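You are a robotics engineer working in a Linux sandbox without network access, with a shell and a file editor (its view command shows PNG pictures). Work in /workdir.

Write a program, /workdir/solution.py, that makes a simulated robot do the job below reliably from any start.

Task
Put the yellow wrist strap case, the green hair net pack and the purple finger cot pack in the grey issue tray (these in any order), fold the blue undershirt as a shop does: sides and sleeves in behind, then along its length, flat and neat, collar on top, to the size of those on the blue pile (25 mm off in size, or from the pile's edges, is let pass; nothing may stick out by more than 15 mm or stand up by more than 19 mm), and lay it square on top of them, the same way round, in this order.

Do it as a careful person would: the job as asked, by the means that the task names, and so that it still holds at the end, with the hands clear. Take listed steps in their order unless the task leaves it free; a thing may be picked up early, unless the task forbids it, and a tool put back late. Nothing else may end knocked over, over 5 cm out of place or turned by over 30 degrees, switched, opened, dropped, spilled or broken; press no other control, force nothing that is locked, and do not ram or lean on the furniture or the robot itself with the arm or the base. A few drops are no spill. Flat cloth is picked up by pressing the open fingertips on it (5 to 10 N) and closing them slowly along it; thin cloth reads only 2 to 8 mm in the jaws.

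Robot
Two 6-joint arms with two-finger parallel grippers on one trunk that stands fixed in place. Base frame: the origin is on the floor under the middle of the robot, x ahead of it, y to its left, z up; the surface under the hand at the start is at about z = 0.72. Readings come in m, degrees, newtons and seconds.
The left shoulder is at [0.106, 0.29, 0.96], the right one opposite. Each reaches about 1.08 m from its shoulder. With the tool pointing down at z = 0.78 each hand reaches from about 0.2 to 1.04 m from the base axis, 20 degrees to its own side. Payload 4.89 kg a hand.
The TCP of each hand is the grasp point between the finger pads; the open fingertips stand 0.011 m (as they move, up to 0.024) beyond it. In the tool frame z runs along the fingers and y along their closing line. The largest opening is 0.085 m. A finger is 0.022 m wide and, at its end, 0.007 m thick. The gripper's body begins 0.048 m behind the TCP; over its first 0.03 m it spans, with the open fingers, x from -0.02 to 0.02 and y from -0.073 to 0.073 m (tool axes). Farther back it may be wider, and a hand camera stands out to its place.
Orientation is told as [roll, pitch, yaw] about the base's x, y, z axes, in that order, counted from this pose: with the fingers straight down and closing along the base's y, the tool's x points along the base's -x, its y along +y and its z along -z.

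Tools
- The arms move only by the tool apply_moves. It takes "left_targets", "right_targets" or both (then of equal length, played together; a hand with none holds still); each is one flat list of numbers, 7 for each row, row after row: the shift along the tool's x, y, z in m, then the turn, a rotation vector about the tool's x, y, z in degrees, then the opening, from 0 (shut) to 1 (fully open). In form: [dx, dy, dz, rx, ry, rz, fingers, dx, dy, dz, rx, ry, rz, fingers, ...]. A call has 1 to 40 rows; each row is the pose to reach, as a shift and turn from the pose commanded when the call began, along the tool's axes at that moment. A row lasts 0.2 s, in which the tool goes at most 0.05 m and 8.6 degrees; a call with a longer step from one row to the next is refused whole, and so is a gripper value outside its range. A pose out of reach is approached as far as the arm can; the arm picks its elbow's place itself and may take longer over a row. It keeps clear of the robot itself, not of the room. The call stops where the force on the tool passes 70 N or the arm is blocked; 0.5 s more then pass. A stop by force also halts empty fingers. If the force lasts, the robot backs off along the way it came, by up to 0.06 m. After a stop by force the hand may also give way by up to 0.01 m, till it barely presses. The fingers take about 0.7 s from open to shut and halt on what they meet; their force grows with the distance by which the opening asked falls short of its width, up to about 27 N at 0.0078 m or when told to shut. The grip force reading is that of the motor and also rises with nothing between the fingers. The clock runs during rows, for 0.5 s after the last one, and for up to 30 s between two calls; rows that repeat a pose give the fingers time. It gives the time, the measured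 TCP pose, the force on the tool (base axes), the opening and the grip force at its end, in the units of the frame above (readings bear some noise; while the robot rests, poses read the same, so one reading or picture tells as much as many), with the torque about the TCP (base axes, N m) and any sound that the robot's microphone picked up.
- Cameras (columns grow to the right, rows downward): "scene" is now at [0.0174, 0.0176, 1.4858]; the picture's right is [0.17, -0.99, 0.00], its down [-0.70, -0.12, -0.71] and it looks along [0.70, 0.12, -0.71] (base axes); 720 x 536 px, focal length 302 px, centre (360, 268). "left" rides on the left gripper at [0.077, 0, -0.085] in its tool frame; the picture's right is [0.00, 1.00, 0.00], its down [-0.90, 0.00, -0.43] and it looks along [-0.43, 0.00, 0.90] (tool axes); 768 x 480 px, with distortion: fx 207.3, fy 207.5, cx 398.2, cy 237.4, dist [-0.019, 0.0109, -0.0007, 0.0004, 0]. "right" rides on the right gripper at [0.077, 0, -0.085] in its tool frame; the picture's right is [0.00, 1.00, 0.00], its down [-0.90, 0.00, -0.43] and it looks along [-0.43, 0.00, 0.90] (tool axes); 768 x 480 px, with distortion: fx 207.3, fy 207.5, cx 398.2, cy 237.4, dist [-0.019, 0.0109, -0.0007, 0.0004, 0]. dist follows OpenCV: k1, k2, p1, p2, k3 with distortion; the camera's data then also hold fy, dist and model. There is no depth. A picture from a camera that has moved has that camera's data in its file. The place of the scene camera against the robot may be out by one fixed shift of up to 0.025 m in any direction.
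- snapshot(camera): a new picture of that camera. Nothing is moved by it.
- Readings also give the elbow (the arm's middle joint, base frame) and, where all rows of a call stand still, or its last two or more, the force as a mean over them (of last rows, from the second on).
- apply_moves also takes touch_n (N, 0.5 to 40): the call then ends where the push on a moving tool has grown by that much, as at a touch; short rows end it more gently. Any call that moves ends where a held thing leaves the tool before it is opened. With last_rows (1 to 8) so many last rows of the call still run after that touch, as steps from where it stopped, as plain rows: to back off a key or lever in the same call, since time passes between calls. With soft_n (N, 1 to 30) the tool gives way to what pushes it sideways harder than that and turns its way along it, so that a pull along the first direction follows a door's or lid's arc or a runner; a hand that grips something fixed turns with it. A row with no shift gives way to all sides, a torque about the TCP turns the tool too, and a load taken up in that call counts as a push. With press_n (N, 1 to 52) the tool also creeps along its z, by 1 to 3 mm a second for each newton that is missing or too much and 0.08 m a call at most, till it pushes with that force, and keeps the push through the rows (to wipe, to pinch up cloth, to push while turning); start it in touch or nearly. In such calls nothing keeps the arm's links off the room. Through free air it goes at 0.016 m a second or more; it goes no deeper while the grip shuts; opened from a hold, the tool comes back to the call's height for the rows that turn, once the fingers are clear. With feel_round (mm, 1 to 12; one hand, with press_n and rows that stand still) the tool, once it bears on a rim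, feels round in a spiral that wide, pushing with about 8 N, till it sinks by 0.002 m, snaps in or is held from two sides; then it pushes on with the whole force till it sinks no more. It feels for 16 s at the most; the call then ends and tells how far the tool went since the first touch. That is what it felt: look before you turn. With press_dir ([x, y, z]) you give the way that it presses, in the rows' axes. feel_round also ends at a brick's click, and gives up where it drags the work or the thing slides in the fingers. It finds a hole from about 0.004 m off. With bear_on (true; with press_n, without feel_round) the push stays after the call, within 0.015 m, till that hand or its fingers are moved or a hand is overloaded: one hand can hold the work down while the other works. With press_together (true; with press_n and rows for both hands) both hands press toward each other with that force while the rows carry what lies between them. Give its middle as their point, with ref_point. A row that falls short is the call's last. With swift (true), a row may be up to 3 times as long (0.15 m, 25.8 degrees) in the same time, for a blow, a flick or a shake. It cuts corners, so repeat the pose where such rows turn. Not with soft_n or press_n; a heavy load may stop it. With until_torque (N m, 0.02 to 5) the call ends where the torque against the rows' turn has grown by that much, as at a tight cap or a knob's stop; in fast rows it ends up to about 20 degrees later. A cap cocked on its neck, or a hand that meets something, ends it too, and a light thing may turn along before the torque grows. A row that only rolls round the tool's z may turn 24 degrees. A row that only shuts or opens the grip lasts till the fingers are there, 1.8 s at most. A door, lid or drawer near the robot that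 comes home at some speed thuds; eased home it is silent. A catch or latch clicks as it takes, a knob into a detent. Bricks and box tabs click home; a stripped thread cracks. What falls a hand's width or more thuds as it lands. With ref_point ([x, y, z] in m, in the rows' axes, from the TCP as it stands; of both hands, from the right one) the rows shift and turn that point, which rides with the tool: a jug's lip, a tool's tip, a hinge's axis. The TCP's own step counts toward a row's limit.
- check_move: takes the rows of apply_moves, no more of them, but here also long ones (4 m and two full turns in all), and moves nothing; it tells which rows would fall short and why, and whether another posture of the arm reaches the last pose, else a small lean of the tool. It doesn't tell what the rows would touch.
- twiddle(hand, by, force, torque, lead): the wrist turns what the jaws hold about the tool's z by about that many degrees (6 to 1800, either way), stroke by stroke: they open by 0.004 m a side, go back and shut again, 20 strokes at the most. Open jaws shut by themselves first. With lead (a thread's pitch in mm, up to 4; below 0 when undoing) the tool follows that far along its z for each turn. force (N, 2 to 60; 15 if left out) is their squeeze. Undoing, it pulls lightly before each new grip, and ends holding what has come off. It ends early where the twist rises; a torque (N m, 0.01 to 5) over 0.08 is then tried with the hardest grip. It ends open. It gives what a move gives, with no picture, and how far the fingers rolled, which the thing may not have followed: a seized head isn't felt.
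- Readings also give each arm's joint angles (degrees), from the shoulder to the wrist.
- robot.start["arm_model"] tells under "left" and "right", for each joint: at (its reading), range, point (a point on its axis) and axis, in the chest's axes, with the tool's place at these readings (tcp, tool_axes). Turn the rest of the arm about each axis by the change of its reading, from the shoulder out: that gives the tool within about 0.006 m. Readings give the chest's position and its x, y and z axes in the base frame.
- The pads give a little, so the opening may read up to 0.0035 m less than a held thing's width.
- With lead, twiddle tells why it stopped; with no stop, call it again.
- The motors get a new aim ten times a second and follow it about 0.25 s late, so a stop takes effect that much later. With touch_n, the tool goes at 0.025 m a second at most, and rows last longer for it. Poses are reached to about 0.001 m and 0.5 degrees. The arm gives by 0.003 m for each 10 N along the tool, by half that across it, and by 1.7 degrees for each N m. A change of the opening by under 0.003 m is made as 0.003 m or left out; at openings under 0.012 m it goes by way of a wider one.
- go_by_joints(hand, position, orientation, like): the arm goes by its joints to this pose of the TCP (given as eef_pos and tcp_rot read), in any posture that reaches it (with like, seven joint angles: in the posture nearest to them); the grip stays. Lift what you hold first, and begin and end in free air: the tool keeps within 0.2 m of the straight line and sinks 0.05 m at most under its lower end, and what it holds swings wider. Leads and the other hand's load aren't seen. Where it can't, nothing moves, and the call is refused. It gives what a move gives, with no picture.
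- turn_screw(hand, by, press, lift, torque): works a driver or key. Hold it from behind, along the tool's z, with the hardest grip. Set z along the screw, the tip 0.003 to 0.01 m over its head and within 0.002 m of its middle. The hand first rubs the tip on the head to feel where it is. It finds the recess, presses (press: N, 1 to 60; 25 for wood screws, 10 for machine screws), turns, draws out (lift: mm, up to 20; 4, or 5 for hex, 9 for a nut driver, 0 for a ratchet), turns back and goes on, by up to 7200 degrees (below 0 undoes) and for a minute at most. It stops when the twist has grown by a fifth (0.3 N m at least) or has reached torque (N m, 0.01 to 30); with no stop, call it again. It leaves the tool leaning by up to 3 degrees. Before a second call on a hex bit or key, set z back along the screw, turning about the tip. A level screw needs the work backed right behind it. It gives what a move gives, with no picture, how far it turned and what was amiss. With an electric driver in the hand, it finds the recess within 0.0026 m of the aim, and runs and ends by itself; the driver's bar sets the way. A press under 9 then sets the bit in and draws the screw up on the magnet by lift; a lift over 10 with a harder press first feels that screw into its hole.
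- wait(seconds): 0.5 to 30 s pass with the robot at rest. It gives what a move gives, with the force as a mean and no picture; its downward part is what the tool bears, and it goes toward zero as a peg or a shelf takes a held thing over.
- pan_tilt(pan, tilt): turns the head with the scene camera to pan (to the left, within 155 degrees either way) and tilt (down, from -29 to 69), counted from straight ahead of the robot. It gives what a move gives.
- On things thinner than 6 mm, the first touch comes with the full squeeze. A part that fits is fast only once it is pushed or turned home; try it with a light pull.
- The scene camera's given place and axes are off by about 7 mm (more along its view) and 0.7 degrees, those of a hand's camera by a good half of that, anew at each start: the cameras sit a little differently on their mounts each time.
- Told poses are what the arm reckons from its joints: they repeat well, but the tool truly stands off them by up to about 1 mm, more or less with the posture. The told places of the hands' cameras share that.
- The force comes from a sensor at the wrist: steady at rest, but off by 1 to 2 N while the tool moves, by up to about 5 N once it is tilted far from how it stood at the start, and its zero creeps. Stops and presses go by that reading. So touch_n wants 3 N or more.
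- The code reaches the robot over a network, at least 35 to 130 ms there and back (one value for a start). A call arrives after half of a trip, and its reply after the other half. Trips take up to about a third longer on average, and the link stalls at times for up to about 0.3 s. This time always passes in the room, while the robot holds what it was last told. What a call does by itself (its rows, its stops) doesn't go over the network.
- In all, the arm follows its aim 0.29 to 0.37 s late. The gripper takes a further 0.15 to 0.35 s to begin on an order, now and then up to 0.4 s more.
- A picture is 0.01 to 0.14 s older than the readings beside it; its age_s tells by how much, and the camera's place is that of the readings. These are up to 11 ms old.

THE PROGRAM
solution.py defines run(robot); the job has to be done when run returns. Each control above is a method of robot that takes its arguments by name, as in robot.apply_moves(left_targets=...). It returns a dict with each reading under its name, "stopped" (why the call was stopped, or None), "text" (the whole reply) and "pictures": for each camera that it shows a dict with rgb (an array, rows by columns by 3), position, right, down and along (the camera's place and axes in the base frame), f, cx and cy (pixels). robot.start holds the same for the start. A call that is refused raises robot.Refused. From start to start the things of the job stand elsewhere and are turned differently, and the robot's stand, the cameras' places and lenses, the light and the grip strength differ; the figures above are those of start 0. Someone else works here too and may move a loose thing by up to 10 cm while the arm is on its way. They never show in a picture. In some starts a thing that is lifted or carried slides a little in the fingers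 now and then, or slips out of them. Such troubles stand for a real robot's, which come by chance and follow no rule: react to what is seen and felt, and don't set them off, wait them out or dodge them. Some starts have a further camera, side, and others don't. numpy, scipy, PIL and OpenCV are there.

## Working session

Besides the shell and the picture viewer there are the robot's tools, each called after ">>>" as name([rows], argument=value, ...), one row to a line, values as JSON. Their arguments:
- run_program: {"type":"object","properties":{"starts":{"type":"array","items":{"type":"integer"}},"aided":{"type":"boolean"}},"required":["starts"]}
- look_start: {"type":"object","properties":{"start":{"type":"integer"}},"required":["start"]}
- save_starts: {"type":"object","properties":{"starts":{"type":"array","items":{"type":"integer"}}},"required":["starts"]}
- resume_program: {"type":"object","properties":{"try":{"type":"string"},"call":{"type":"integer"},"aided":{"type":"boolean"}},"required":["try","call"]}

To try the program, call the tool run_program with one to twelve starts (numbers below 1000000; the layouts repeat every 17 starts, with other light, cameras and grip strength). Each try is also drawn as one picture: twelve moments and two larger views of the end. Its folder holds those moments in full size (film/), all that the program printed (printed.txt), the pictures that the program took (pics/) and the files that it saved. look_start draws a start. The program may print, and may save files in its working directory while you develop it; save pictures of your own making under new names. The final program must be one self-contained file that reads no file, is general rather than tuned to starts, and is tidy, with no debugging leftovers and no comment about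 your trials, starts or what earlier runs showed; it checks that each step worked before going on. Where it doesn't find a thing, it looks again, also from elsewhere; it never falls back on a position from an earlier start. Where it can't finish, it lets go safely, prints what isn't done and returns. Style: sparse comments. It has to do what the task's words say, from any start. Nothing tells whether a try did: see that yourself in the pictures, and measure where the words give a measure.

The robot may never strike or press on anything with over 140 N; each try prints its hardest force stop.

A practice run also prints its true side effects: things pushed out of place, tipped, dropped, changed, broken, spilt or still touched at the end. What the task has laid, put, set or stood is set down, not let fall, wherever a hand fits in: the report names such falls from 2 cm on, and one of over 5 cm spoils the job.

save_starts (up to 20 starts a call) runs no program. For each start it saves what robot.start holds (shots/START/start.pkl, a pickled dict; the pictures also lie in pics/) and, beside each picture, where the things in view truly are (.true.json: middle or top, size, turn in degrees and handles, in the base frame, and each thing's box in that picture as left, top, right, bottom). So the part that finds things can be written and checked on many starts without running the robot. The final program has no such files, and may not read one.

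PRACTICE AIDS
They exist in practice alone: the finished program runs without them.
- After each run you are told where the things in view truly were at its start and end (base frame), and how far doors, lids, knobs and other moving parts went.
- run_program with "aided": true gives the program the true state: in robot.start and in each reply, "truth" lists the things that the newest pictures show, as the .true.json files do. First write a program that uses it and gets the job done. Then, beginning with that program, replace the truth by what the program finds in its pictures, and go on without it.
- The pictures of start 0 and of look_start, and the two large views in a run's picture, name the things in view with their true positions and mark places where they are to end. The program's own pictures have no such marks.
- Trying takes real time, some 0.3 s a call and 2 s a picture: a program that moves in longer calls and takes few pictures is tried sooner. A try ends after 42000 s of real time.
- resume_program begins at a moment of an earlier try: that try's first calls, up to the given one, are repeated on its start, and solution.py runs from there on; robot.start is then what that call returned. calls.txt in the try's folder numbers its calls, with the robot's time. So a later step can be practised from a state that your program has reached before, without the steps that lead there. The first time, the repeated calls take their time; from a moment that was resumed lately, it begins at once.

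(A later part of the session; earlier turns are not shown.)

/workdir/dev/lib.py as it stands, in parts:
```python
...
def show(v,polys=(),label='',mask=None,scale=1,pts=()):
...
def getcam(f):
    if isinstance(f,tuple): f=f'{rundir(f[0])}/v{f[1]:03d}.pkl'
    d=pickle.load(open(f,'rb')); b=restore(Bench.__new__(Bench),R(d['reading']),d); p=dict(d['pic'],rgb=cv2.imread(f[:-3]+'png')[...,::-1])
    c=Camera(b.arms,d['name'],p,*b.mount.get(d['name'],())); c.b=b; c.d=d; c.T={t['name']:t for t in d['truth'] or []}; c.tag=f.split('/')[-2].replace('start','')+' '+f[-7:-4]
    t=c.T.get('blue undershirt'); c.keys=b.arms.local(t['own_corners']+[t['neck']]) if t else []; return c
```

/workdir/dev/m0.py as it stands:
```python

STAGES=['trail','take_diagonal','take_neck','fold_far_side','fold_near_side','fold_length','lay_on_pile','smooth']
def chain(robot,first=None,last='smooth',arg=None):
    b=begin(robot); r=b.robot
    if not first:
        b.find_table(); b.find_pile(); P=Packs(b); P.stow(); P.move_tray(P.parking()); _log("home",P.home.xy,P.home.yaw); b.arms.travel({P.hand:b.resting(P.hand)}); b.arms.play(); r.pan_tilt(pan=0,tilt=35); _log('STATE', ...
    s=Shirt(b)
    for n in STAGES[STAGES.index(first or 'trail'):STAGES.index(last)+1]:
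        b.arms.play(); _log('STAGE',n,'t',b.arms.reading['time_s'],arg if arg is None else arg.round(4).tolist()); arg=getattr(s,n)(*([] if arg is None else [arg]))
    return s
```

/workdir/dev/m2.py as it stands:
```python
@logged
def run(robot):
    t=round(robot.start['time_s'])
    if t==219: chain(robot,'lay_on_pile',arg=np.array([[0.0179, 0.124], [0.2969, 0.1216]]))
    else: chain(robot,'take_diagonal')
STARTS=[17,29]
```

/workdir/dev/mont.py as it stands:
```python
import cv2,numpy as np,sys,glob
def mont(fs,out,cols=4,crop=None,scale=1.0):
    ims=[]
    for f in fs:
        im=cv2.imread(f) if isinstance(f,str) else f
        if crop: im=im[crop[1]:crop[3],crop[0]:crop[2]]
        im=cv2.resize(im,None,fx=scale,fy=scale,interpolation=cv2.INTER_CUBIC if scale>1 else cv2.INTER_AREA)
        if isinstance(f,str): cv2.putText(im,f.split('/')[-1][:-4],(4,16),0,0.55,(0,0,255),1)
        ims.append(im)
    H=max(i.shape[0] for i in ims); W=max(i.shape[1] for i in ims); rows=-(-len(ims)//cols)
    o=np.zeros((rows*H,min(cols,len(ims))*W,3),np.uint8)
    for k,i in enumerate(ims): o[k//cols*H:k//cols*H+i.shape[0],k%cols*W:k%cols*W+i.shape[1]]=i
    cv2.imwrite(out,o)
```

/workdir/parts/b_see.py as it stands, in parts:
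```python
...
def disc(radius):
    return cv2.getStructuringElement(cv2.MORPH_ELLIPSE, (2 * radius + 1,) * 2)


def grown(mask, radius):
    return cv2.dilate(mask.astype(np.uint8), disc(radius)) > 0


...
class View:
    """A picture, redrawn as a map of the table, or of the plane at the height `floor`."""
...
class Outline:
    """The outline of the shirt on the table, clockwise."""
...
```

```bash
cd /workdir; cat parts/b_see.py
```

```text
# ---------------------------------------------------------------- pictures

# Ranges of ln(B/R) and of ln(G/sqrt(RB)) after white balance.
HUES = {
    "blue": ((0.25, 1.3), (-0.16, 0.2)),
    "yellow": ((-9.0, -0.55), (0.05, 9.0)),
    "green": ((-0.4, 9.0), (0.24, 9.0)),
    "purple": ((0.0, 9.0), (-9.0, -0.22)),
}
PACKS = ("yellow", "green", "purple")
PACK_HEIGHT, TRAY_HEIGHT, TRAY_FLOOR = 0.028, 0.035, 0.004
TOP_SEAM = 0.33
BALL = np.vstack([CUBE / 3 ** 0.5, np.eye(3), -np.eye(3)]) * 1.2


def disc(radius):
    return cv2.getStructuringElement(cv2.MORPH_ELLIPSE, (2 * radius + 1,) * 2)


def grown(mask, radius):
    return cv2.dilate(mask.astype(np.uint8), disc(radius)) > 0


def opened(mask, radius):
    return cv2.morphologyEx(mask.astype(np.uint8), cv2.MORPH_OPEN, disc(radius)) > 0


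def blobs(mask, least):
    """The connected parts of at least that many pixels, the largest first."""
    count, labels, stats, _ = cv2.connectedComponentsWithStats(mask.astype(np.uint8))
    order = sorted(range(1, count), key=lambda i: -stats[i, cv2.CC_STAT_AREA])
    return [labels == i for i in order if stats[i, cv2.CC_STAT_AREA] >= least]


def border(mask):
    contours, _ = cv2.findContours(mask.astype(np.uint8), cv2.RETR_EXTERNAL, cv2.CHAIN_APPROX_NONE)
    return max(contours, key=cv2.contourArea)[:, 0]


def hull(points):
    return points[cv2.convexHull(points.astype(np.float32), returnPoints=False)[:, 0]]


def outside(polygon, points):
    """How far the points lie outside a convex, counter-clockwise polygon."""
    sides = np.roll(polygon, -1, axis=0) - polygon
    normals = sides[:, ::-1] * [1, -1] / np.linalg.norm(sides, axis=1, keepdims=True).clip(1e-9)
    return (points @ normals.T - (polygon * normals).sum(axis=1)).max(axis=-1)


class Box:
    """Stands on the table; its length runs along the heading `yaw`."""

    def __init__(self, x, y, yaw, length, width, height):
        self.xy, self.yaw, self.length, self.width, self.height = np.array([x, y]), yaw, length, width, height

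    @classmethod
    def around(cls, points, height):
        (x, y), (a, b), yaw = cv2.minAreaRect((points * 1000).astype(np.float32))
        return cls(x / 1000, y / 1000, wrap(yaw + 90 * (b > a), 180), max(a, b) / 1000, min(a, b) / 1000, height)

    def placed(self, xy, yaw):
        return Box(*xy, yaw, self.length, self.width, self.height)

    def point(self, along, aside):
        return self.xy + along * direction(self.yaw) + aside * direction(self.yaw + 90)

    def corners(self):
        return np.array([self.point(a * self.length / 2, b * self.width / 2) for a, b, _ in CUBE[:4]])

    def outside(self, points):
        return outside(self.corners(), np.asarray(points)[..., :2])

    def shadow(self, eye):
        """What the box hides of the table from that eye."""
        foot = self.corners()
        return hull(np.vstack([foot, eye[:2] + (foot - eye[:2]) * eye[2] / (eye[2] - self.height)]))


class Camera:
    """A picture and the place it was taken from; `shift` and `spin`, in the camera's axes, correct that place."""

    def __init__(self, arms, name, picture, shift=np.zeros(3), spin=np.zeros(3)):
        self.arms, self.name, self.picture = arms, name, picture
        self.rgb = cv2.GaussianBlur(np.float32(picture["rgb"]), (0, 0), 0.6) + 2
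        self.axes = np.array([picture[k] for k in ("right", "down", "along")]) @ arms.frame
        self.eye = arms.local(picture["position"]) + shift @ self.axes
        self.axes = Rotation.from_rotvec(spin).as_matrix().T @ self.axes

    def project(self, points):
        c = self.picture
        q = (points - np.float32(self.eye)) @ np.float32(self.axes.T)
        x, y = (np.clip(q[..., i] / q[..., 2].clip(0.003), -6, 6) for i in (0, 1))
        k1, k2, p1, p2, k3 = [0.0] * 5 if c.get("dist") is None else c["dist"]
        r = np.minimum(x * x + y * y, 6)
        x, y = x * k + 2 * p1 * x * y + p2 * (r + 2 * x * x), y * k + 2 * p2 * x * y + p1 * (r + 2 * y * y)
        return np.stack([c["f"] * x + c["cx"], (c.get("fy") or c["f"]) * y + c["cy"]], -1).astype(np.float32)

    def mount_error(self):
        """The shift that makes the outline of the hand's own open fingertips fit its picture."""
        pose = self.arms.measured(self.name)
        half, tip = pose.width / 2, tip_drop(TOOL_DOWN, pose.width)
        pad = np.array([[0.011, half + 0.007, tip], [0.011, half, tip], [-0.011, half, tip],
                        [-0.011, half, tip - 0.035]])
        rim = np.linspace(pad[:-1], pad[1:], 8, axis=1)[:, 1:-1]
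        rim = pose.p + np.vstack([rim, rim * [1, -1, 1]]) @ pose.axes.T
        sides = self.project(rim[:, -1]) - self.project(rim[:, 0])
        normals = np.array([across(unit(v)) * (1 if i < 3 else -1) for i, v in enumerate(sides)])
        slope = np.dstack(np.gradient(cv2.GaussianBlur(np.sqrt(self.rgb.max(axis=2)), (0, 0), 1.2))[::-1])
        best = np.zeros(3)
        for step in (0.0015, 0.0003):
            shifts = best + np.mgrid[-7:8, -7:8, -7:8].reshape(3, -1).T * step
            pixels = self.project(rim.reshape(-1, 3) - (shifts @ self.axes)[:, None])
            rise = cv2.remap(slope, pixels, None, cv2.INTER_LINEAR) * np.repeat(normals, rim.shape[1], axis=0)
            best = shifts[rise.sum(axis=(1, 2)).argmax()]
        return best

    def robot_mask(self):
        mask = np.zeros(self.rgb.shape[:2], np.uint8)
        solids = []
        for hand in HANDS:
            pose = self.arms.measured(hand)
            slack = 0.0 if hand == self.name else 0.008 if self.name in HANDS else 0.03
            solids += pose.solids(slack)
            balls = self.arms.balls(hand, pose)
            for ball in [] if balls is None else balls[:60 if hand == self.name else 90]:
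                solids.append(ball[:3] + BALL * (ball[3] + slack))
        for solid in solids:
            if (solid.mean(axis=0) - self.eye) @ self.axes[2] > 0.01:
                cv2.fillConvexPoly(mask, hull(self.project(solid)).astype(np.int32), 1)
        return mask


class View:
    """A picture, redrawn as a map of the table, or of the plane at the height `floor`."""

    def __init__(self, camera, x=(-0.1, 0.76), y=(-1.0, 0.8), step=0.002, floor=0.0):
        self.camera, self.eye, self.step = camera, camera.eye - floor * UP, step
        self.corner = np.array([x[0], y[0]])
        self.grid = np.stack(np.meshgrid(np.arange(*x, step), np.arange(*y, step)), -1).astype(np.float32)
        pixels = camera.project(np.insert(self.grid, 2, floor, axis=2))
        self.seen = cv2.remap(1 - camera.robot_mask(), pixels, None, cv2.INTER_NEAREST) > 0
        rgb = cv2.remap(camera.rgb, pixels, None, cv2.INTER_LINEAR, borderMode=cv2.BORDER_REPLICATE)
        bright = rgb[::4, ::4][self.seen[::4, ::4]]
        if len(bright) < 100:
            raise Trouble(f"the {camera.name} camera does not see the table")
        bright = bright[bright.min(axis=1) >= np.percentile(bright.min(axis=1), 65)]
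        self.rgb = rgb / np.median(bright, axis=0)
        red, green, blue = cv2.split(np.log(cv2.GaussianBlur(self.rgb, (0, 0), 0.7)))
        self.cool, self.verdant = blue - red, green - (red + blue) / 2
        self.light = self.rgb.mean(axis=2)

    def mask(self, colour):
        (a, b), (c, d) = HUES[colour]
        return self.seen & (a < self.cool) & (self.cool < b) & (c < self.verdant) & (self.verdant < d) & (self.light > 0.1)

    def sample(self, image, points):
        cells = (np.asarray(points) - self.corner) / self.step
        return ndimage.map_coordinates(np.float32(image), np.moveaxis(cells[..., ::-1], -1, 0), order=1)

    def behind(self, xy, height):
        """Where on the map a point at that height shows."""
        return self.eye[:2] + (xy - self.eye[:2]) / (1 - height / self.eye[2])

    def before(self, xy, height):
        return self.eye[:2] + (xy - self.eye[:2]) * (1 - height / self.eye[2])

    def outline(self, mask):
        """The mask's border on the table, and where it is a true edge of the thing."""
        cells = border(mask)
        return self.corner + cells * self.step, ~grown(~self.seen, 2)[cells[:, 1], cells[:, 0]]

    def covered_by(self, box, margin):
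        return outside(box.shadow(self.eye), self.grid) < margin

    def fit_box(self, mask, height):
        """The box whose outline the mask shows, and the misfit."""
        solid = cv2.fillConvexPoly(np.zeros(mask.shape, np.uint8), hull(np.argwhere(mask)[:, ::-1]), 1)
        points, true = self.outline((solid > 0) & self.seen)
        if true.mean() < 0.85:
            return None, math.inf
        guess = Box.around(self.before(points, height / 2), height)

        def misfit(values):
            return outside(Box(*values, height).shadow(self.eye), points[true][::2]) + self.step / 2

        fit = min((optimize.least_squares(misfit, start, loss="soft_l1", f_scale=0.002,
                                          x_scale=[1, 1, 1000, 1, 1], max_nfev=30)
                   for start in ([*guess.xy, guess.yaw + spin, guess.length, guess.width]
                                 for spin in (0, 45, 90, -45))), key=lambda fit: fit.cost)
        return Box.around(Box(*fit.x, height).corners(), height), float(np.abs(fit.fun).mean())

    def sharpen(self, box, image, reach):
        """Moves each side of the box's top to where the image rises most steeply outward."""
        offsets, fits = np.arange(-reach, reach, 0.0005), []
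        for yaw in box.yaw + np.arange(-5, 5.1, 0.5):
            strength, ends = 0.0, []
            for k, (size, span) in enumerate([(box.length, box.width), (box.width, box.length)] * 2):
                normal = direction(yaw + 90 * k)
                side = box.xy + np.linspace(-0.4, 0.4, 25)[:, None] * span * across(normal)
                points = self.behind(side + (size / 2 + offsets)[:, None, None] * normal, box.height)
                rise = ndimage.gaussian_filter1d(self.sample(image, points), 2, axis=0, order=1)
                rise = (rise * (self.sample(self.seen, points).min(axis=0) > 0.5)).mean(axis=1) - 1e-6 * np.abs(offsets)
                strength += rise.max()
                ends.append(size / 2 + offsets[rise.argmax()])
            xy = box.xy + (direction(yaw) * (ends[0] - ends[2]) + direction(yaw + 90) * (ends[1] - ends[3])) / 2
            fits.append((strength, Box(*xy, yaw, ends[0] + ends[2], ends[1] + ends[3], box.height)))
        return max(fits, key=lambda fit: fit[0])[1]


def find_edge(view, headings):
    """A table's edge: its strength, the heading of its inward normal and its offset along that."""
    things = grown(opened(view.mask("blue"), 2), 8)
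    level = cv2.GaussianBlur(np.where(view.seen & ~things, view.rgb.min(axis=2), np.nan), (0, 0), 1.2)
    slope = np.nan_to_num(np.stack(np.gradient(level)[::-1], -1))
    strong = np.linalg.norm(slope, axis=2) > 0.006
    points, slope = view.grid[strong], slope[strong]
    best = (0.0, None, None)
    for angle in headings:
        depth, rise = points @ direction(angle), slope @ direction(angle)
        votes = ndimage.gaussian_filter1d(np.histogram(depth, 2000, (-1, 1), weights=rise)[0], 3)
        best = max(best, (votes.max(), angle, votes.argmax() / 1000 - 0.9995), key=lambda b: b[0])
    return best


def find_pack(view, colour):
    mask = view.mask(colour) & (view.grid[..., 0] > (0.007 if colour == "green" else -0.05))
    for blob in blobs(grown(mask, 2), 0.0008 / view.step ** 2)[:3]:
        box, misfit = view.fit_box(blob & mask, PACK_HEIGHT)
        if misfit < 0.004 and 0.055 < box.length < 0.11 and 0.018 < box.width < 0.068:
            return box
    return None


def find_tray(view):
    table = cv2.medianBlur(np.uint8(np.where(view.seen & (view.grid[..., 0] > 0), view.light, 1).clip(0, 2) * 120), 151)
    dark = view.seen & (view.light * 120 < 0.6 * table) & (view.grid[..., 0] > 0.01)
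    for colour in HUES:
        dark &= ~grown(opened(view.mask(colour), 2), 8 if colour == "blue" else 2) & ~view.mask(colour)
    dark = opened(dark, 1)
    for blob in blobs(grown(dark, 3), 1500)[:5]:
        box, misfit = view.fit_box(blob & dark, TRAY_HEIGHT)
        if misfit < 0.006 and 0.17 < box.length < 0.26 and 0.11 < box.width < 0.18:
            return view.sharpen(box, np.log(np.minimum(view.rgb.max(axis=2), 0.85)), 0.02)
    return None


def find_pile(view, height, near=None):
    """The pile's top shirt, headed toward its collar."""
    blue = view.mask("blue") & (not near or view.covered_by(near, 0.03))
    fits = [view.fit_box(grown(blob, 4) & blue, height) for blob in blobs(opened(ndimage.binary_fill_holes(blue), 8), 10000)]
    box, misfit = min(fits + [(None, math.inf)], key=lambda fit: fit[1])
    if misfit > 0.004:
        return None
    rough = np.abs(ndimage.gaussian_laplace(view.light, 1.5))
    patch = np.mgrid[0.012:0.06:0.002, -0.06:0.06:0.002].reshape(2, -1).T
    ends = np.array([[box.point(end * (box.length / 2 - a), b) for a, b in patch] for end in (1, -1)])
    marks = view.sample(rough, view.behind(ends, height)).mean(axis=1)
    box.yaw = wrap(box.yaw + 180 * marks.argmax())
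    return box


class Outline:
    """The outline of the shirt on the table, clockwise."""

    def __init__(self, view, pile):
        parts = blobs(opened(view.mask("blue"), 1) & ~view.covered_by(pile, 0.014), 0.015 / view.step ** 2)
        if not parts:
            raise Trouble("the shirt is not to be seen")
        self.view, self.mask = view, ndimage.binary_fill_holes(parts[0])
        points, true = view.outline(self.mask)
        self.points = view.before(ndimage.gaussian_filter1d(points, 1, axis=0, mode="wrap"), 0.004)[true]
        if len(self.points) < 100:
            raise Trouble("the shirt is hidden")

    def extreme(self, angle):
        return self.points[(self.points @ direction(angle)).argmax()]

    def inward(self, point, radius=0.05):
        """The heading from a point of the outline into the cloth."""
        near = self.mask & (np.linalg.norm(self.view.grid - point, axis=2) < radius)
        return heading(self.view.grid[near].mean(axis=0) - point)

    def edge(self, point, angle):
        """Where the outline is last crossed on the way from a point along a heading."""
        way, offsets = direction(angle), self.points - point
        ahead = offsets[np.abs(offsets @ across(way)) < 0.005] @ way
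        if not len(ahead):
            raise Trouble("an edge of the shirt is not to be seen")
        return point + ahead.max() * way

    def inside(self, point, inward, depth):
        """The place that deep inside the edge which runs by the point."""
        return self.edge(point + 0.05 * inward, heading(-inward)) + depth * inward

    def shoulders(self):
        """The near and far corner beside the collar, once both sides are folded in."""
        top = self.extreme(90)[1]
        x = self.points[self.points[:, 1] > top - 0.1, 0].mean()
        upper, lower = (np.array([self.edge(np.array([x, y]), angle) for angle in (180, 0)]) for y in (top - 0.08, top - 0.19))
        along = unit((upper - lower).sum(axis=0))
        return upper + np.outer((self.points @ along).max() - 0.03 - upper @ along, along)

    def onward(self, angle):
        """The outline from its corner toward that heading on, and how far it has got from there."""
        points = np.roll(self.points, -(self.points @ direction(angle)).argmax(), axis=0)
        return points, np.maximum.accumulate(np.linalg.norm(points - points[0], axis=1))

    def is_hem(self, angle):
        """Whether a long straight edge begins at the corner toward that heading."""
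        points, reach = self.onward(angle)
        edge = points[reach < 0.42] - points[0]
        return reach[-1] > 0.42 and np.abs(edge @ across(unit(edge[-1]))).max() < 0.016

    def sleeve(self, angle):
        """The tip of the sleeve that points along the heading, and the end of its top seam at the neck."""
        points, reach = self.onward(angle)
        options = [i for i in np.flatnonzero(np.abs(reach - TOP_SEAM + 0.02) < 0.065) if i < len(points) - 12]
        if not options:
            raise Trouble("no sleeve lies spread out")
        neck = max(options, key=lambda i: (points[i] - points[i - 12]) @ across(unit(points[i + 12] - points[i - 12])))
        bulge = (points[:neck] - points[0]) @ across(unit(points[neck] - points[0]))
        if bulge.min() < -0.02 or bulge.max() > 0.05:
            raise Trouble("no sleeve lies spread out")
        return points[0], points[neck]


class Relief:
    """Heights over the pile's top, from pictures taken side by side; the cells run along and across the pile."""

    STEP = 0.00125

    def __init__(self, cameras, pile):
        self.cells = np.moveaxis(np.mgrid[-0.23:0.23:self.STEP, -0.19:0.19:self.STEP], 0, -1)
        xy = np.float32(pile.point(self.cells[..., :1], self.cells[..., 1:]))
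        blur = lambda image, sigma: cv2.GaussianBlur(image, (0, 0), sigma)
        layers = [np.dstack([np.log(np.float32(c.picture["rgb"]).mean(axis=2) + 2), 1 - c.robot_mask()]) for c in cameras]

        def likeness(height):
            grains = []
            for camera, layer in zip(cameras, layers):
                pixels = camera.project(np.insert(xy, 2, pile.height + height, axis=2))
                grey, seen = cv2.split(cv2.remap(layer, pixels, None, cv2.INTER_CUBIC))
                grain = (blur(grey, 0.8) - blur(grey, 3)) * (blur(seen, 3) > 0.99)
                grains.append(grain / np.sqrt(blur(grain ** 2, 3) + 1e-6))
            return blur(sum(a * b for a, b in itertools.combinations(grains, 2)), 5)

        heights = np.arange(-0.03, 0.08, 0.002)
        scores = ndimage.gaussian_filter1d(np.array([likeness(h) for h in heights]), 0.7, axis=0)
        self.height = heights[cv2.medianBlur(np.uint8(scores.argmax(axis=0)), 13)]
        self.cloth = (scores.max(axis=0) > 0.5) & (self.height > 0.005)
        for view in map(View, cameras):
            self.cloth &= view.sample(view.mask("blue") | ~view.seen, view.behind(xy, pile.height + self.height[..., None])) > 0.5
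        parts = blobs(opened(self.cloth, 4), 0.03 / self.STEP ** 2)
        if not parts:
            raise Trouble("the shirt is not to be seen on the pile")
        self.cloth = parts[0]

    def lumps(self, limit):
        """The places that stand higher than that, the highest first."""
        height, found = self.height * ~grown(~self.cloth, 4), []
        while height.max() > limit:
            found.append(self.cells[np.unravel_index(cv2.blur(height, (3, 3)).argmax(), height.shape)])
            height[np.linalg.norm(self.cells - found[-1], axis=2) < 0.045] = 0
        return found

    def bounds(self, part=True):
        """The cloth's least and greatest place along and across the pile."""
        return np.percentile(self.cells[self.cloth & part], (0.3, 99.7), axis=0)
```

```bash
cd /workdir; cat parts/d_bench.py parts/dbg.py; cat dev/states.py
```

```text
# ---------------------------------------------------------------- the bench

EYE = np.array([0.077, 0.0, -0.085])
LOOK_LEANS = (10, -5, 20, 30, 40, 50)


class Bench:
    """Finds the table, the tray and the pile, and points the cameras."""

    def __init__(self, robot):
        self.robot, self.arms = robot, Arms(robot)
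        self.mount = {h: [Camera(self.arms, h, robot.start["pictures"][h]).mount_error()] for h in HANDS}
        self.left_end = self.tray = self.pile = None

    def look(self, name, **window):
        picture = self.robot.snapshot(camera=name)["pictures"][name]
        return View(Camera(self.arms, name, picture, *self.mount.get(name, ())), **window)

    def calibrate(self, hand, xy, height=0.4):
        """Finds the tilt of a hand's camera from two pictures of one place, taken a third of a turn apart."""
        arms, maps = self.arms, []
        turns = [tool(arms.bearing(hand, xy) + spin) for spin in (-60, 60)]
        poses = [Pose(at(xy, height) - axes @ EYE, axes, JAW) for axes in turns]
        if not all(arms.reaches(hand, pose) for pose in poses):
            return
        for pose in poses:
            arms.travel({hand: pose})
            arms.level(1)
            arms.play()
            view = self.look(hand, x=xy[0] + SPAN * 0.18, y=xy[1] + SPAN * 0.18, step=0.001)
            maps.append(np.float32(ndimage.gaussian_laplace(view.light, 3) * ~grown(~view.seen, 12)))
        moved = (np.array(cv2.minMaxLoc(cv2.matchTemplate(maps[0], maps[1][25:-25, 25:-25], cv2.TM_CCORR))[3]) - 25) / 1000
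        error = turns[1][:, :2] @ np.linalg.solve((turns[0] - turns[1])[:2, :2], moved)
        spin, camera = np.cross(UP, error) / pose.p[2], view.camera
        self.mount[hand] = [self.mount[hand][0] + camera.axes @ np.cross(spin, camera.eye - pose.p), camera.axes @ spin]

    def vantage(self, hand, xy, height=0.44, leans=LOOK_LEANS, other=None):
        """A pose from which the hand's camera has xy in the part of its picture that is free of fingers."""
        arms = self.arms
        for lean in leans:
            for yaw in (0, arms.bearing(hand, xy)):
                axes = tool(yaw, lean)
                eye = at(xy - direction(yaw) * height * math.tan(math.radians(lean + 10)), height)
                pose = Pose(eye - axes @ EYE, axes, JAW)
                if arms.reaches(hand, pose) and arms.gap({hand: pose, OTHER[hand]: other or arms.pose(OTHER[hand])}, False) > 0.018:
                    return pose
        raise Trouble(f"the {hand} camera cannot be brought to look at {np.round(xy, 2)}")

    def look_at(self, hand, xy, height=0.44, leans=LOOK_LEANS, alone=False, **window):
        """Looks with a hand's camera; with `alone`, the other hand goes out of the way."""
        goals = {OTHER[hand]: self.resting(OTHER[hand])} if alone else {}
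        goals[hand] = self.vantage(hand, np.array(xy), height, leans, goals.get(OTHER[hand]))
        self.arms.travel(goals)
        self.arms.level(1)
        self.arms.play()
        return self.look(hand, **window)

    def resting(self, hand):
        base = self.arms.base[hand][:2]
        way = np.array([0.1, self.left_end - (0.25 if hand == "left" else 1.15)]) - base
        xy = base + unit(way) * np.clip(norm(way), 0.45, 0.55)
        return Pose(at(xy, 0.33), tool(heading(way), 10), JAW)

    def find_table(self):
        arms = self.arms
        for name in ("right", "left", "scene"):
            view = self.look(name, x=(-0.1, 1.1), y=(-0.9, 0.7))
            strength, angle, depth = find_edge(view, np.arange(-70, 70, 0.5))
            if strength > 12:
                break
        else:
            raise Trouble("the table's edge is not to be seen")
        arms.set_frame(arms.origin + at(direction(angle) * depth, 0), turn(UP, angle))
        self.find_ends(("right", "scene", "left"), (0.3, 0.9))

    def find_ends(self, names, y):
        strength, _, offset = max(find_edge(self.look(name, x=(0.0, 0.6), y=y), [-90]) for name in names)
        if strength < 3:
            raise Trouble("the table's left end is not to be seen")
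        self.left_end, self.arms.walls = -offset, WALL_GAP * SPAN - offset - [TABLE_WIDTH, 0]

    def find_pile(self):
        arms = self.arms
        arms.travel({"left": self.resting("left")})
        for xy in ([0.3, self.left_end - 1.0], [0.4, self.left_end - 1.1], [0.35, self.left_end - 0.8]):
            pile = find_pile(self.look_at("right", xy, 0.55), 0.05)
            if pile:
                break
        else:
            raise Trouble("the pile is not to be seen")
        axes = tool(arms.bearing("right", pile.xy))
        arms.travel({"right": Pose(at(pile.point(-0.05, 0), 0.12), axes, 0.03)})
        arms.play()
        arms.move("right", by=-0.09 * UP, speed=0.2)
        arms.play(touch_n=3)
        pile.height = arms.measured("right").p[2] - tip_drop(axes, 0.03)
        arms.move("right", by=0.06 * UP)
        self.pile = pile
        self.calibrate("right", pile.point(-0.1, 0.07))
        self.calibrate("left", np.array([min(0.1, arms.base["left"][0] + 0.75), self.left_end - 0.29]))
        self.find_ends(["left"], self.left_end + SPAN * 0.08)
        self.measure_pile()

    def measure_pile(self):
        for height in (0.44, 0.55):
            pile = find_pile(self.look_at("right", self.pile.xy + [0.06, 0], height, alone=True), self.pile.height, self.pile)
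            if pile:
                self.pile = pile
                return
        raise Trouble("the pile cannot be measured")


# ---------------------------------------------------------------- packs

class Packs:
    """Puts the three packs in the tray."""

    def __init__(self, bench):
        self.bench, self.arms = bench, bench.arms
        self.area = np.array([0.28, bench.left_end - 0.27])
        self.hand = min(HANDS, key=lambda h: norm(self.area - self.arms.base[h][:2]))
        self.found, self.home = {}, None

    def take_stock(self):
        """Finds the tray and the packs that are not in it, or that lie in the way of the others there."""
        bench, tray, stowed, astray, self.found = self.bench, None, set(), {}, {}
        for offset, height in (([0, 0], 0.46), ([0.15, 0], 0.36), ([-0.1, 0], 0.33), ([0.05, -0.15], 0.4)):
            view = bench.look_at(self.hand, self.area + offset, height, y=(bench.left_end - 0.8, bench.left_end))
            tray = find_tray(view) or tray
            for colour in set(PACKS) - stowed:
                if tray and (view.mask(colour) & (tray.outside(view.before(view.grid, 0.03)) < -0.008)).sum() > 60:
                    stowed.add(colour)
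                pack = find_pack(view, colour)
                if pack and tray and tray.outside(pack.corners()).max() > 0.01:
                    self.found[colour] = pack
                elif pack and tray and norm(pack.xy - self.slot(colour, tray)) > 0.015:
                    astray[colour] = pack
            missing = [colour + " pack" for colour in PACKS if colour not in stowed | set(self.found)]
            if not missing:
                bench.tray, self.found = tray, self.found and (astray or self.found)
                return
        raise Trouble("not to be seen: " + (", ".join(missing) if tray else "the tray"))

    def stow(self):
        bench, other = self.bench, OTHER[self.hand]
        self.arms.travel({other: bench.vantage(other, self.area - [0, 0.45]) if other == "right" else bench.resting(other)})
        for _ in range(14):
            self.take_stock()
            if not self.found:
                return
            self.measure_tray()
            ready = [colour for colour in self.found if self.plan(colour)]
            if ready:
                self.carry(max(ready, key=self.room))
            elif not self.bring_tray_near():
                raise Trouble("a pack or its place in the tray is out of reach")
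        raise Trouble("the packs do not stay in the tray")

    def room(self, colour):
        """Free space for the fingers beside a pack."""
        pack = self.found[colour]
        others = [box for name, box in self.found.items() if name != colour]
        sides = [pack.point(a, b) for a in SPAN * 0.015 for b in SPAN * pack.width / 2]
        return min(np.abs(box.outside(sides)).min() for box in others + [self.bench.tray])

    def slot(self, colour, tray):
        """The widest pack lies in the tray's near half, the others side by side behind it."""
        return tray.point(*{"yellow": (-0.048, 0.005), "green": (0.046, 0.0262), "purple": (0.047, -0.0312)}[colour])

    @staticmethod
    def hold(xy, yaw, lean, width, cant=0.0):
        axes = turn(at(direction(yaw), 0), cant) @ tool(yaw, lean)
        return Pose(at(xy, 0.019 + abs(cant) / 4000) - 0.012 * axes[:, 2], axes, width)

    def within_reach(self, pose):
        return all(self.arms.reaches(self.hand, pose.but(by=UP * z)) for z in (-0.01, 0.1))

    def plan(self, colour):
        """The grip's yaw and cant at the pack, its yaw at the tray and its lean; None if there is none."""
        pack, tray = self.found[colour], self.bench.tray
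        for cant, lean in itertools.product((0, 12, -12), (0, 12, -12, 22, -25, -35)):
            options = []
            for pick, place in itertools.product((pack.yaw, pack.yaw + 180), (tray.yaw, tray.yaw + 180)):
                poses = [self.hold(pack.xy, pick, lean, JAW, cant), self.hold(self.slot(colour, tray), place, lean, JAW)]
                rolls = [self.arms.roll(self.hand, pose) for pose in poses]
                if all(map(self.within_reach, poses)):
                    options.append((abs(rolls[0] - rolls[1]) + abs(rolls[0]) / 2, pick, cant, place, lean))
            if options:
                return min(options)[1:]
        return None

    def pick(self, colour):
        arms, hand = self.arms, self.hand
        for _ in range(3):
            pack, plan = self.found[colour], self.plan(colour)
            if not plan:
                return None
            yaw, cant, place, lean = plan
            pose = self.hold(pack.xy, yaw, lean, JAW, cant)
            arms.travel({hand: pose.but(by=-0.085 * pose.axes[:, 2])})
            arms.level(1)
            arms.play()
            view = self.bench.look(hand, x=pack.xy[0] + SPAN * 0.17, y=pack.xy[1] + SPAN * 0.17, step=0.001)
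            seen = find_pack(view, colour)
            if not seen:
                return None
            self.found[colour] = seen
            if norm(seen.xy - pack.xy) < 0.015 and abs(wrap(seen.yaw - yaw, 180)) < 12:
                break
        else:
            return None
        opening = min(JAW, seen.width + 2 * np.clip(self.room(colour) - 0.014, 0.005, 0.012))
        pose = self.hold(seen.xy, yaw + wrap(seen.yaw - yaw, 180), lean, opening, cant)
        arms.go({hand: pose.but(by=0.028 * UP)}, 0.2, rows=3)
        arms.play()
        arms.go({hand: pose}, 0.2)
        if arms.play(touch_n=6):
            arms.move(hand, by=0.05 * UP)
            return self.nudge(colour)
        arms.move(hand, width=seen.width - 0.008)
        arms.move(hand, rows=1)
        arms.play()
        return (place, lean) if self.holding() else self.let_go(opening)

    def holding(self):
        return self.arms.width(self.hand) > self.arms.pose(self.hand).width + 0.0015

    def let_go(self, opening):
        self.arms.move(self.hand, width=opening)
        self.arms.move(self.hand, rows=1)
        self.arms.move(self.hand, by=0.06 * UP, speed=0.15)
        self.arms.play()

    def carry(self, colour):
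        arms, hand, bench = self.arms, self.hand, self.bench
        grip = self.pick(colour)
        if not grip:
            return
        origin, opening = arms.pose(hand), arms.width(hand) + 0.007
        goal = self.hold(self.slot(colour, bench.tray), *grip, origin.width).but(by=TRAY_FLOOR * UP)
        arms.move(hand, by=0.046 * UP, speed=0.15)
        for place in (goal, origin):
            arms.move(hand, rows=1)
            arms.go({hand: place.but(at(place.p, origin.p[2] + 0.046))}, 0.24)
            arms.play()
            if not self.holding():
                break
            if place is goal and self.tray_moved():
                continue
            arms.move(hand, by=at(-self.slide(colour, place), 0))
            arms.move(hand, at(arms.pose(hand).p, place.p[2] + 0.005), speed=0.2)
            if not arms.play(touch_n=3):
                arms.move(hand, by=-0.005 * UP)
                break
            if place is origin or arms.pose(hand).p[2] < place.p[2] + 0.02:
                arms.move(hand, by=-0.003 * UP)
                break
            arms.move(hand, at(place.p, origin.p[2] + 0.046))
        self.let_go(opening)

    def slide(self, colour, place):
        """How far the pack that hangs over its place has slid in the fingers."""
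        pack, xy, along = self.found[colour], (place.p + 0.012 * place.axes[:, 2])[:2], unit(place.axes[:2, 0])
        view = self.bench.look(self.hand, x=xy[0] + SPAN * 0.1, y=xy[1] + SPAN * 0.1, step=0.001, floor=0.046)
        seen = view.grid[opened(view.mask(colour), 2)] @ along
        due = Box(*xy, heading(along), pack.length, pack.width, PACK_HEIGHT).shadow(view.eye) @ along
        return along * (np.clip(seen.max() - due.max(), -0.03, 0.03) if len(seen) else 0.0)

    def nudge(self, colour):
        """Slides a pack that the fingers cannot get around, with their tips on its top."""
        arms, hand, pack, tray = self.arms, self.hand, self.found[colour], self.bench.tray
        others = [box for box in (*self.found.values(), tray) if box is not pack]
        way = pack.xy - min(others, key=lambda box: box.outside(pack.xy)).xy
        if tray.outside(pack.xy) < 0:
            way = self.slot(colour, tray) - pack.xy
        poses = [self.hold(pack.xy, arms.bearing(hand, pack.xy), lean, 0.012) for lean in (0, 15, 30)]
        pose = next((pose for pose in poses if arms.reaches(hand, pose.but(by=0.1 * UP))), poses[-1])
        arms.travel({hand: pose.but(by=0.07 * UP)})
        arms.play()
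        arms.go({hand: pose.but(by=0.01 * UP)}, 0.2)
        if arms.play(touch_n=3):
            arms.move(hand, by=-0.001 * UP)
            arms.move(hand, by=at(unit(way) * min(norm(way), 0.03), 0), speed=0.05)
        arms.move(hand, by=0.05 * UP)

    def tray_moved(self):
        """Whether the other hand's camera sees bare table where the tray's floor should be."""
        tray = self.bench.tray
        view = self.bench.look(OTHER[self.hand], y=(tray.xy[1] - 0.6, tray.xy[1] + 0.2))
        bare = opened(view.seen & (view.light > 0.8), 10)
        return (bare & (tray.outside(view.grid) < -0.005)).sum() * view.step ** 2 > 0.0015

    def rim(self, tray, lean):
        """The fingers astride the tray's right wall."""
        axes = tool(tray.yaw, lean)
        return Pose(at(tray.point(0.034 - tray.length / 2, 0.0015 - tray.width / 2), 0.012 + tip_drop(axes, 0)), axes, 0.028)

    def lean_for(self, *trays):
        return next((lean for lean in (0, 15, 28, 38)
                     if all(self.arms.reaches(self.hand, self.rim(tray, lean).but(by=z * UP))
                            for tray in trays for z in (0, 0.06))), None)

    def bring_tray_near(self):
        tray = self.bench.tray
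        spots = sorted(itertools.product(np.arange(0.3, 0.55, 0.01), self.bench.left_end - np.arange(0.14, 0.35, 0.02)),
                       key=lambda xy: norm(xy - tray.xy))
        for place in (tray.placed(xy, self.arms.bearing(self.hand, xy)) for xy in spots):
            clear = all(place.outside(pack.corners()).min() > 0.03 for pack in self.found.values())
            slots = [self.slot(colour, place) + 0.015 for colour in PACKS]
            if clear and all(self.within_reach(self.hold(xy, place.yaw, 22, JAW)) for xy in slots):
                return self.move_tray(place)
        return False

    def parking(self):
        """A place for the tray that leaves the table's front part to the shirt."""
        tray = self.bench.tray
        places = (tray.placed([x, self.bench.left_end - 0.15], 0) for x in np.arange(0.66, tray.xy[0], -0.01))
        return next((place for place in places if self.lean_for(tray, place) is not None), tray)

    def measure_tray(self):
        bench, xy = self.bench, self.bench.tray.xy
        bench.tray = find_tray(bench.look_at(self.hand, xy, 0.3, x=(0.1, 0.79), y=xy[1] + SPAN * 0.25)) or bench.tray
        return bench.tray

    def move_tray(self, goal):
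        arms, hand, bench = self.arms, self.hand, self.bench
        for _ in range(4):
            tray = self.measure_tray()
            lean = self.lean_for(tray, goal)
            if lean is None or norm(tray.xy - goal.xy) < 0.015 and abs(tray.yaw - goal.yaw) < 8:
                break
            pose = self.rim(tray, lean)
            arms.travel({hand: pose.but(by=0.06 * UP)})
            arms.go({hand: pose.but(by=0.03 * UP)}, 0.2)
            arms.play()
            arms.go({hand: pose}, 0.2)
            if not arms.play(touch_n=5):
                arms.move(hand, width=0.0)
                arms.play()
            if 0.0008 < arms.width(hand) < 0.008:
                arms.go({hand: self.rim(goal, lean).but(width=0.0, by=0.001 * UP)}, 0.12)
                self.home, bench.tray = self.home or tray, goal
            self.let_go(pose.width)
        return norm(bench.tray.xy - goal.xy) < 0.03


import time as _time, pickle as _pickle, traceback as _tb
def _log(*a): print(*a, file=open('log.txt', 'a'))
STRICT = True
class Spy:
    def __init__(s, robot):
        s.r = robot; s.start = robot.start; s.t0 = _time.time(); s.n = 0; s.shirt = None; s.things = {}; s.bench = None; s.Refused = robot.Refused; s.k = 0
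        s.note(robot.start); print('wall', _time.strftime('%H:%M:%S'))
    def note(s, r):
        for t in r.get('truth') or []:
            s.things[t['name']] = t
            if t['name'] == 'blue undershirt': s.shirt = t
    def keys(s): return s.bench.arms.local(s.shirt['own_corners'] + [s.shirt['neck']])
    def state(s):
        b = s.bench; a = b.arms; bx = lambda q: q and [*map(float, q.xy), float(q.yaw), float(q.length), float(q.width), float(q.height)]
        return dict(origin=a.origin.tolist(), frame=a.frame.tolist(), left_end=b.left_end and float(b.left_end), tray=bx(b.tray), pile=bx(b.pile), shift={h: np.array(v).tolist() for h, v in b.mount.items()})
    def __getattr__(s, name):
        def call(**kw):
            l = getattr(s.r, name)(**kw); s.note(l); a = s.bench.arms; s.n += name != 'snapshot'
            head = f"#{s.n} [{_time.time()-s.t0:.0f}s t={l.get('time_s')}]"
            if name == 'snapshot':
                s.k += 1; p = dict(l['pictures'][kw['camera']]); cv2.imwrite(f'v{s.k:03d}.png', np.array(p.pop('rgb'))[..., ::-1])
                _pickle.dump(dict(pic=p, name=kw['camera'], reading={k: v for k, v in a.reading.items() if k != 'pictures'}, truth=l.get('truth'), **s.state()), open(f'v{s.k:03d}.pkl', 'wb'))
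                t = [t for t in l.get('truth') or [] if t['name'] == 'blue undershirt']
                _log(f'  snap v{s.k:03d}', kw['camera'], *([np.round(s.keys(), 3).tolist(), 'top', t[0]['top_z']] if t else []))
            else:
                hs = [h for h in HANDS if h + '_targets' in kw]
                _log(head, name if name != 'apply_moves' else len(kw[hs[0] + '_targets']) // 7, *[f'{k}={v}' for k, v in kw.items() if 'targets' not in k and k != 'swift'],
                      *[f"|{h[0]} {np.round(a.local(l[h+'_eef_pos']),3).tolist()} F{np.round(l[h+'_wrist_force'] @ a.frame, 1).tolist()} w{l[h+'_gripper_width']}".replace(', ', ',') for h in hs], ('STOP ' + l['stopped'][10:70]) if l['stopped'] else '')
            if STRICT and l.get('stopped') and 'touch_n' not in kw and 'held thing' not in l['stopped']: raise RuntimeError(l['stopped'] + str([l[h + k] for h in HANDS for k in ('_joint angles', '_eef_pos', '_tcp_rot')]))
            return l
        return call
def restore(b, robot, d):
    b.robot, b.arms = robot, Arms(robot); a = b.arms; a.set_frame(np.array(d['origin']), np.array(d['frame'])); b.left_end = d['left_end']; a.walls = np.array([-1.412, 0.012]) + d['left_end'] if d['left_end'] else a.walls
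    b.mount = {h: list(np.array(v).reshape(-1, 3)) for h, v in d['shift'].items()}; b.tray, b.pile = [d[k] and Box(*d[k]) for k in ('tray', 'pile')]
    for h in HANDS:
        if a.width(h) < 0.02 and a.reading[h + '_finger_force'] > 2: a.sent[h].width = 0.0
    return b
def begin(robot, state=None):
    if robot.start['time_s'] > 1: state = STATES[robot.start['time_s']]
    r = Spy(robot); r.bench = restore(Bench.__new__(Bench), r, state) if state else Bench(r); return r.bench
def logged(f):
    def run(robot):
        try: f(robot)
        except Exception: _log('FAIL', *[f'{q.name}:{q.lineno}' for q in _tb.extract_tb(__import__('sys').exc_info()[2])], _tb.format_exc().splitlines()[-1])
    return run
_play = Arms.play
def _spyplay(s, **kw):
    q = {h: list(s.queue[h]) or [s.sent[h]] for h in HANDS}
    try: return _play(s, **kw)
    except Trouble:
        n = max(map(len, q.values())); P = [{h: q[h][min(i, len(q[h]) - 1)] for h in HANDS} for i in range(n)]; G = [s.gap(p) for p in P]; i = int(np.argmin(G))
        _log('gaps', np.round(G, 2).tolist(), *[(h, np.round(p.p, 3), np.round(p.axes[:, 2], 2), s.links(h, p.p, p.axes) is not None, round(s.roll(h, p))) for h, p in P[i].items()]); raise
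Arms.play = _spyplay
_slide = Packs.slide
def _spyslide(s, *a):
    v = _slide(s, *a); _log('slide', v.round(4)); return v
Packs.slide = _spyslide
_survey = Shirt.survey
def _spysurvey(s):
    try: return _survey(s)
    finally: _log('SURVEY', s.bench.robot.k)
Shirt.survey = _spysurvey
import glob,os,re
S={}; last={}
for r in sorted(glob.glob('/workdir/runs/*')):
    if int(r.split('/')[-1][:3])<41 or not os.path.exists(r+'/log.txt'): continue
    s=r.split('start')[-1]
    for l in open(r+'/log.txt'):
        if l.startswith('STATE'): last[s]=eval(l[6:])
        if l.startswith('STAGE') and s in last: S[(float(l.split()[3]),int(s))]=last[s]
want=re.search(r'STARTS=(.*)',open('/workdir/dev/m2.py').read()); want=eval(want.group(1)) if want else []
print('STATES =',{t:v for (t,s),v in S.items() if s in want})
```

```bash
cd /workdir; cat dev/rp.py; cat dev/kin.py; cat dev/sh.py; ls runs | tail -32 | tr '\n' ' '; grep -c . runs/041_start29/log.txt; grep -E "STAGE|snap" runs/041_start29/log.txt | cut -c1-60 | tail -24
```

```text
"""rp.py run stage: dry run from the recorded pictures"""
from kin import *
import re
r,first=sys.argv[1:3]; txt=open(rundir(r)+'/log.txt').read(); head,txt=txt.split('STAGE '+first)[1].split('\n',1); arg=eval(head.split(' ',3)[3]); ks=[int(k) for k in re.findall(r'snap v(\d+)',txt)]
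d=getcam((r,ks[0])).d; b=restore(Bench.__new__(Bench),Dummy(dict(d['reading'])),d); S=Shirt(b); a=b.arms; open('log.txt','w')
def look(name,**w):
    c=getcam((r,ks[0]))
    if c.name==name and len(ks)>1: ks.pop(0)
    return View(c,**w)
b.look=look; arg=None if arg is None else np.array(arg)
for n in STAGES[STAGES.index(first):-1]:
    try: arg=getattr(S,n)(*([] if arg is None else [arg])); a.play(); print(n,'ok')
    except Trouble as e: print(n,[f'{q.name}:{q.lineno}' for q in traceback.extract_tb(e.__traceback__)[1:]],e,open('log.txt').read()); break
"""kin.py [layouts] [first stage]: the shirt's moves on a kinematic dummy with recorded outlines"""
from lib import *
import os,copy,traceback
LAY=pickle.load(open('layouts.pkl','rb')); TD=TOOL_DOWN
class Dummy:
    def __init__(s,st): s.start=s.l=dict(st,stopped=None)
    def apply_moves(s,**kw):
        l=dict(s.l)
        for h in HANDS:
            if h+'_targets' in kw:
                q=np.array(kw[h+'_targets'][-7:]); n=len(kw[h+'_targets'])//7; A=Rotation.from_euler('xyz',l[h+'_tcp_rot'],degrees=True).as_matrix()@TD
                if 'touch_n' in kw: q[:3]*=0.6
                l[h+'_eef_pos']=l[h+'_eef_pos']+A@q[:3]; l[h+'_tcp_rot']=Rotation.from_matrix(A@Rotation.from_rotvec(q[3:6],degrees=True).as_matrix()@TD).as_euler('xyz',degrees=True)
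                l[h+'_gripper_width']=round(max(q[6]*0.085,0.009),4); l[h+'_wrist_force']=np.array([0,0,8.])
        l['time_s']=round(l['time_s']+0.5+0.2*n,1); s.l=l; return l
REC={}
def rec(k):
    if k not in REC: c=getcam(('038_18',k)); REC[k]=View(c),c.b.pile
    return REC[k]
def moved(k,d,cut=None):
    v,p=rec(k); v=copy.copy(v)
    if cut is not None: v.cool=np.where(v.grid[...,1]<cut,0,v.cool)
    v.cool=np.where(v.covered_by(p,0.02),0,v.cool); d=np.float32(d); v.grid=v.grid+d; v.corner=v.corner+d; v.eye=v.eye+at(d,0); return v
exec(open('m0.py').read().split('def chain')[0])
if __name__=='__main__':
  for s in eval(sys.argv[1]) if sys.argv[1:] else range(17):
    d=LAY[s]; b=restore(Bench.__new__(Bench),Dummy(start(s)),d); a=b.arms; b.tray=Packs(b).parking(); a.travel({h:b.resting(h) for h in HANDS}); a.play(); S=Shirt(b); out=[]; open('log.txt','w')
    def look(name,**w):
        dy=[0,S.mid_y-0.011]; r=name=='right'
        return {'trail':lambda:moved(22,d['heap']-LAY[1]['heap']),'take_diagonal':lambda:moved(25-r,dy),'take_neck':lambda:moved(25,dy),'fold_far_side':lambda:moved(26+r,dy),'fold_near_side':lambda:moved(28+r,dy),'fold_length':lambda:moved(30+r,[0,dy[1]+getattr(S,'shift',0)]),'lay_on_pile':lambda:moved(30,[0,dy[1]+getattr(S,'shift',0)],0.015)}[n]()
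    b.look=look; b.measure_pile=lambda:None; arg=None; t0=time.time()
    for n in STAGES[STAGES.index((sys.argv+['trail']*2)[2] if len(sys.argv)>2 else 'trail'):-1]:
        try: arg=getattr(S,n)(*([] if arg is None else [arg])); a.play()
        except Trouble as e:
            out.append((n,[f'{q.name}:{q.lineno-OFF}' if q.name in STAGES else q.name for OFF in [sum(len(open(f).readlines()) for f in sorted(glob.glob('/workdir/parts/[a-e]_*.py')))] for q in traceback.extract_tb(e.__traceback__)[1:4]],str(e)[:45],open('log.txt').read().split('] ',1)[-1].replace('array','').replace(' ','').strip())); open('log.txt','w')
            if n in('fold_length','lay_on_pile'): break
            b.robot.l=dict(start(s),stopped=None); a.reading=b.robot.l; a.queue={h:[] for h in HANDS}; a.set_frame(a.origin,a.frame)
    print(s,'mid %.2f'%S.mid_y,'t',a.reading['time_s'],'cpu %.0f'%(time.time()-t0),*out)
"""sh.py run[,run] [first snap] [cols] [scale]: log and pictures"""
from lib import *
import re
def brief(a,b,t):
    out=[]; last=None
    for l in re.sub(a,b,t).split('\n'):
        if l.count('w0.08')==2 and 'STOP' not in l: continue
        if 'snap v' in l:
            if l[18:]==last or len(l)<20: continue
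            last=l[18:]
        out.append(l)
    return '\n'.join(out)
ims=[]; A=sys.argv[1:]+['']*4
for r in A[0].split(','):
    txt=open(rundir(r)+'/log.txt').read(); txt=txt.split('STATE')[-1].split('\n',1)[1] if 'STATE' in txt else txt
    if 'q' not in A[1]: print(re.sub(r'STOP .*','STOP',brief(r'\[\d+s t=([\d.]+)\]',r't\1',txt)).replace(', ',',').replace('[0.','[.').replace(',0.',',.').replace('-0.','-.').replace('np.float64',''))
    for k in re.findall(r'snap v(\d+)',txt):
        c=getcam((r,int(k)))
        if any(f'SURVEY {int(k)+i}\n' in txt for i in (0,1,2)): continue
        if c.name=='scene':
            if 'h' in A[1]: continue
            u=c.project(np.array([0.2,-0.03,0.2])); f=c.picture['f']; im=cv2.getRectSubPix(cv2.resize(np.ascontiguousarray(c.picture['rgb'][...,::-1]),None,fx=400/f,fy=400/f),(500,400),tuple((u*400/f).tolist())); cv2.putText(im,c.tag,(4,16),0,0.5,(0,255,255),1)
        else:
            if 's' in A[1]: continue
            y=c.b.pile.corners()[:,1].max(); y=y-0.15 if c.eye[1]>y+0.1 else y-0.4; v=View(c,x=(-0.12,0.68),y=(y,y+1.0)); im=show(v,[],c.tag,pts=[v.behind(p[:2],p[2]) for p in c.keys])
        ims.append(im)
mont(ims,'/workdir/v/a.png',int(A[2] or 4),scale=float(A[3] or 0.8))
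023_start21 024_start21 025_start21 026_start21 027_start21 028_start21 029_start21 030_start21 031_start21 032_start21 033_start21 034_start21 035_start21 036_start18 036_start38 037_start18 037_start38 038_start18 038_start38 039_start24 039_start38 040_start35 040_start41 041_start17 041_start29 042_start29 043_start17 044_start29 045_start17 046_start29 047_start29 048_start29 143
  snap v023 left [[0.077, -0.077, 0.002], [0.153, -0.109, 0.
  snap v024 left [[0.077, -0.077, 0.002], [0.153, -0.109, 0.
  snap v025 left [[0.077, -0.077, 0.002], [0.153, -0.109, 0.
  snap v026 left [[0.077, -0.077, 0.002], [0.153, -0.109, 0.
STAGE trail t 94.9 None
  snap v027 right [[0.077, -0.077, 0.002], [0.153, -0.109, 0
  snap v028 left [[0.077, -0.077, 0.002], [0.153, -0.109, 0.
STAGE take_diagonal t 110.5 None
  snap v029 right [[0.21, 0.133, 0.001], [0.101, -0.116, 0.0
STAGE take_neck t 128.8 None
  snap v030 left [[0.289, 0.016, 0.009], [0.454, -0.307, 0.1
STAGE fold_far_side t 152.3 None
  snap v031 left [[0.205, -0.328, 0.002], [0.452, -0.265, 0.
  snap v032 right [[0.205, -0.328, 0.002], [0.452, -0.265, 0
STAGE fold_near_side t 173.7 None
  snap v033 left [[0.429, -0.298, 0.008], [0.162, -0.307, 0.
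  snap v034 right [[0.429, -0.298, 0.008], [0.162, -0.307, 0
STAGE fold_length t 194.6 None
  snap v035 left [[0.204, -0.305, 0.008], [0.125, -0.293, 0.
  snap v036 right [[0.204, -0.305, 0.008], [0.125, -0.293, 0
  snap v037 left [[0.182, -0.217, 0.313], [0.101, -0.192, 0.
STAGE lay_on_pile t 218.7 [[0.0179, 0.124], [0.2969, 0.1216]
  snap v038 right [[0.182, 0.126, 0.007], [0.1, 0.095, 0.007
  snap v039 left [[0.182, 0.126, 0.007], [0.1, 0.095, 0.007]
```

```bash
cd /workdir/dev; cat > face.py <<'E'
from lib import *
import re,os
ims=[]
for r in sorted(glob.glob('/workdir/runs/*')):
    if int(r.split('/')[-1][:3])<36 or not os.path.exists(r+'/log.txt'): continue
    n=r.split('/')[-1].replace('start',''); txt=open(r+'/log.txt').read(); out=[]
    for st in ('fold_far_side','fold_near_side'):
        if 'STAGE '+st not in txt: continue
        k=re.findall(r'snap v(\d+)',txt.split('STAGE '+st)[1])
        if not k: continue
        c=getcam((n,int(k[0]))); v=View(c); o=Outline(v,c.b.pile)
        level=np.log(v.light); deep=~grown(~o.mask,15)
        marks=cv2.morphologyEx(level,cv2.MORPH_BLACKHAT,disc(12))*deep
        out+=[st,[int((marks>t).sum()) for t in (0.2,0.3,0.4,0.5)]]
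        w=View(c,x=(-0.1,0.6),y=(-0.35,0.5)); ims.append(show(w,[],c.tag))
    print(n,*out)
mont(ims[-16:],'/workdir/v/a.png',6,scale=0.6)
E
python face.py
```

```text
036_18
036_38
037_18 fold_far_side [1682, 686, 254, 51] fold_near_side [475, 38, 5, 0]
037_38
038_18 fold_far_side [1919, 561, 232, 74] fold_near_side [768, 98, 19, 6]
038_38
039_24 fold_far_side [2952, 1239, 452, 220] fold_near_side [698, 70, 3, 0]
039_38 fold_far_side [2661, 843, 399, 141] fold_near_side [377, 18, 0, 0]
040_35 fold_far_side [1857, 799, 399, 205] fold_near_side [216, 0, 0, 0]
040_41 fold_far_side [2359, 740, 291, 160] fold_near_side [628, 77, 6, 0]
041_17 fold_far_side [1789, 430, 34, 7]
041_29 fold_far_side [2890, 953, 313, 73] fold_near_side [255, 8, 0, 0]
042_29
043_17
044_29
045_17
046_29
047_29
048_29
```

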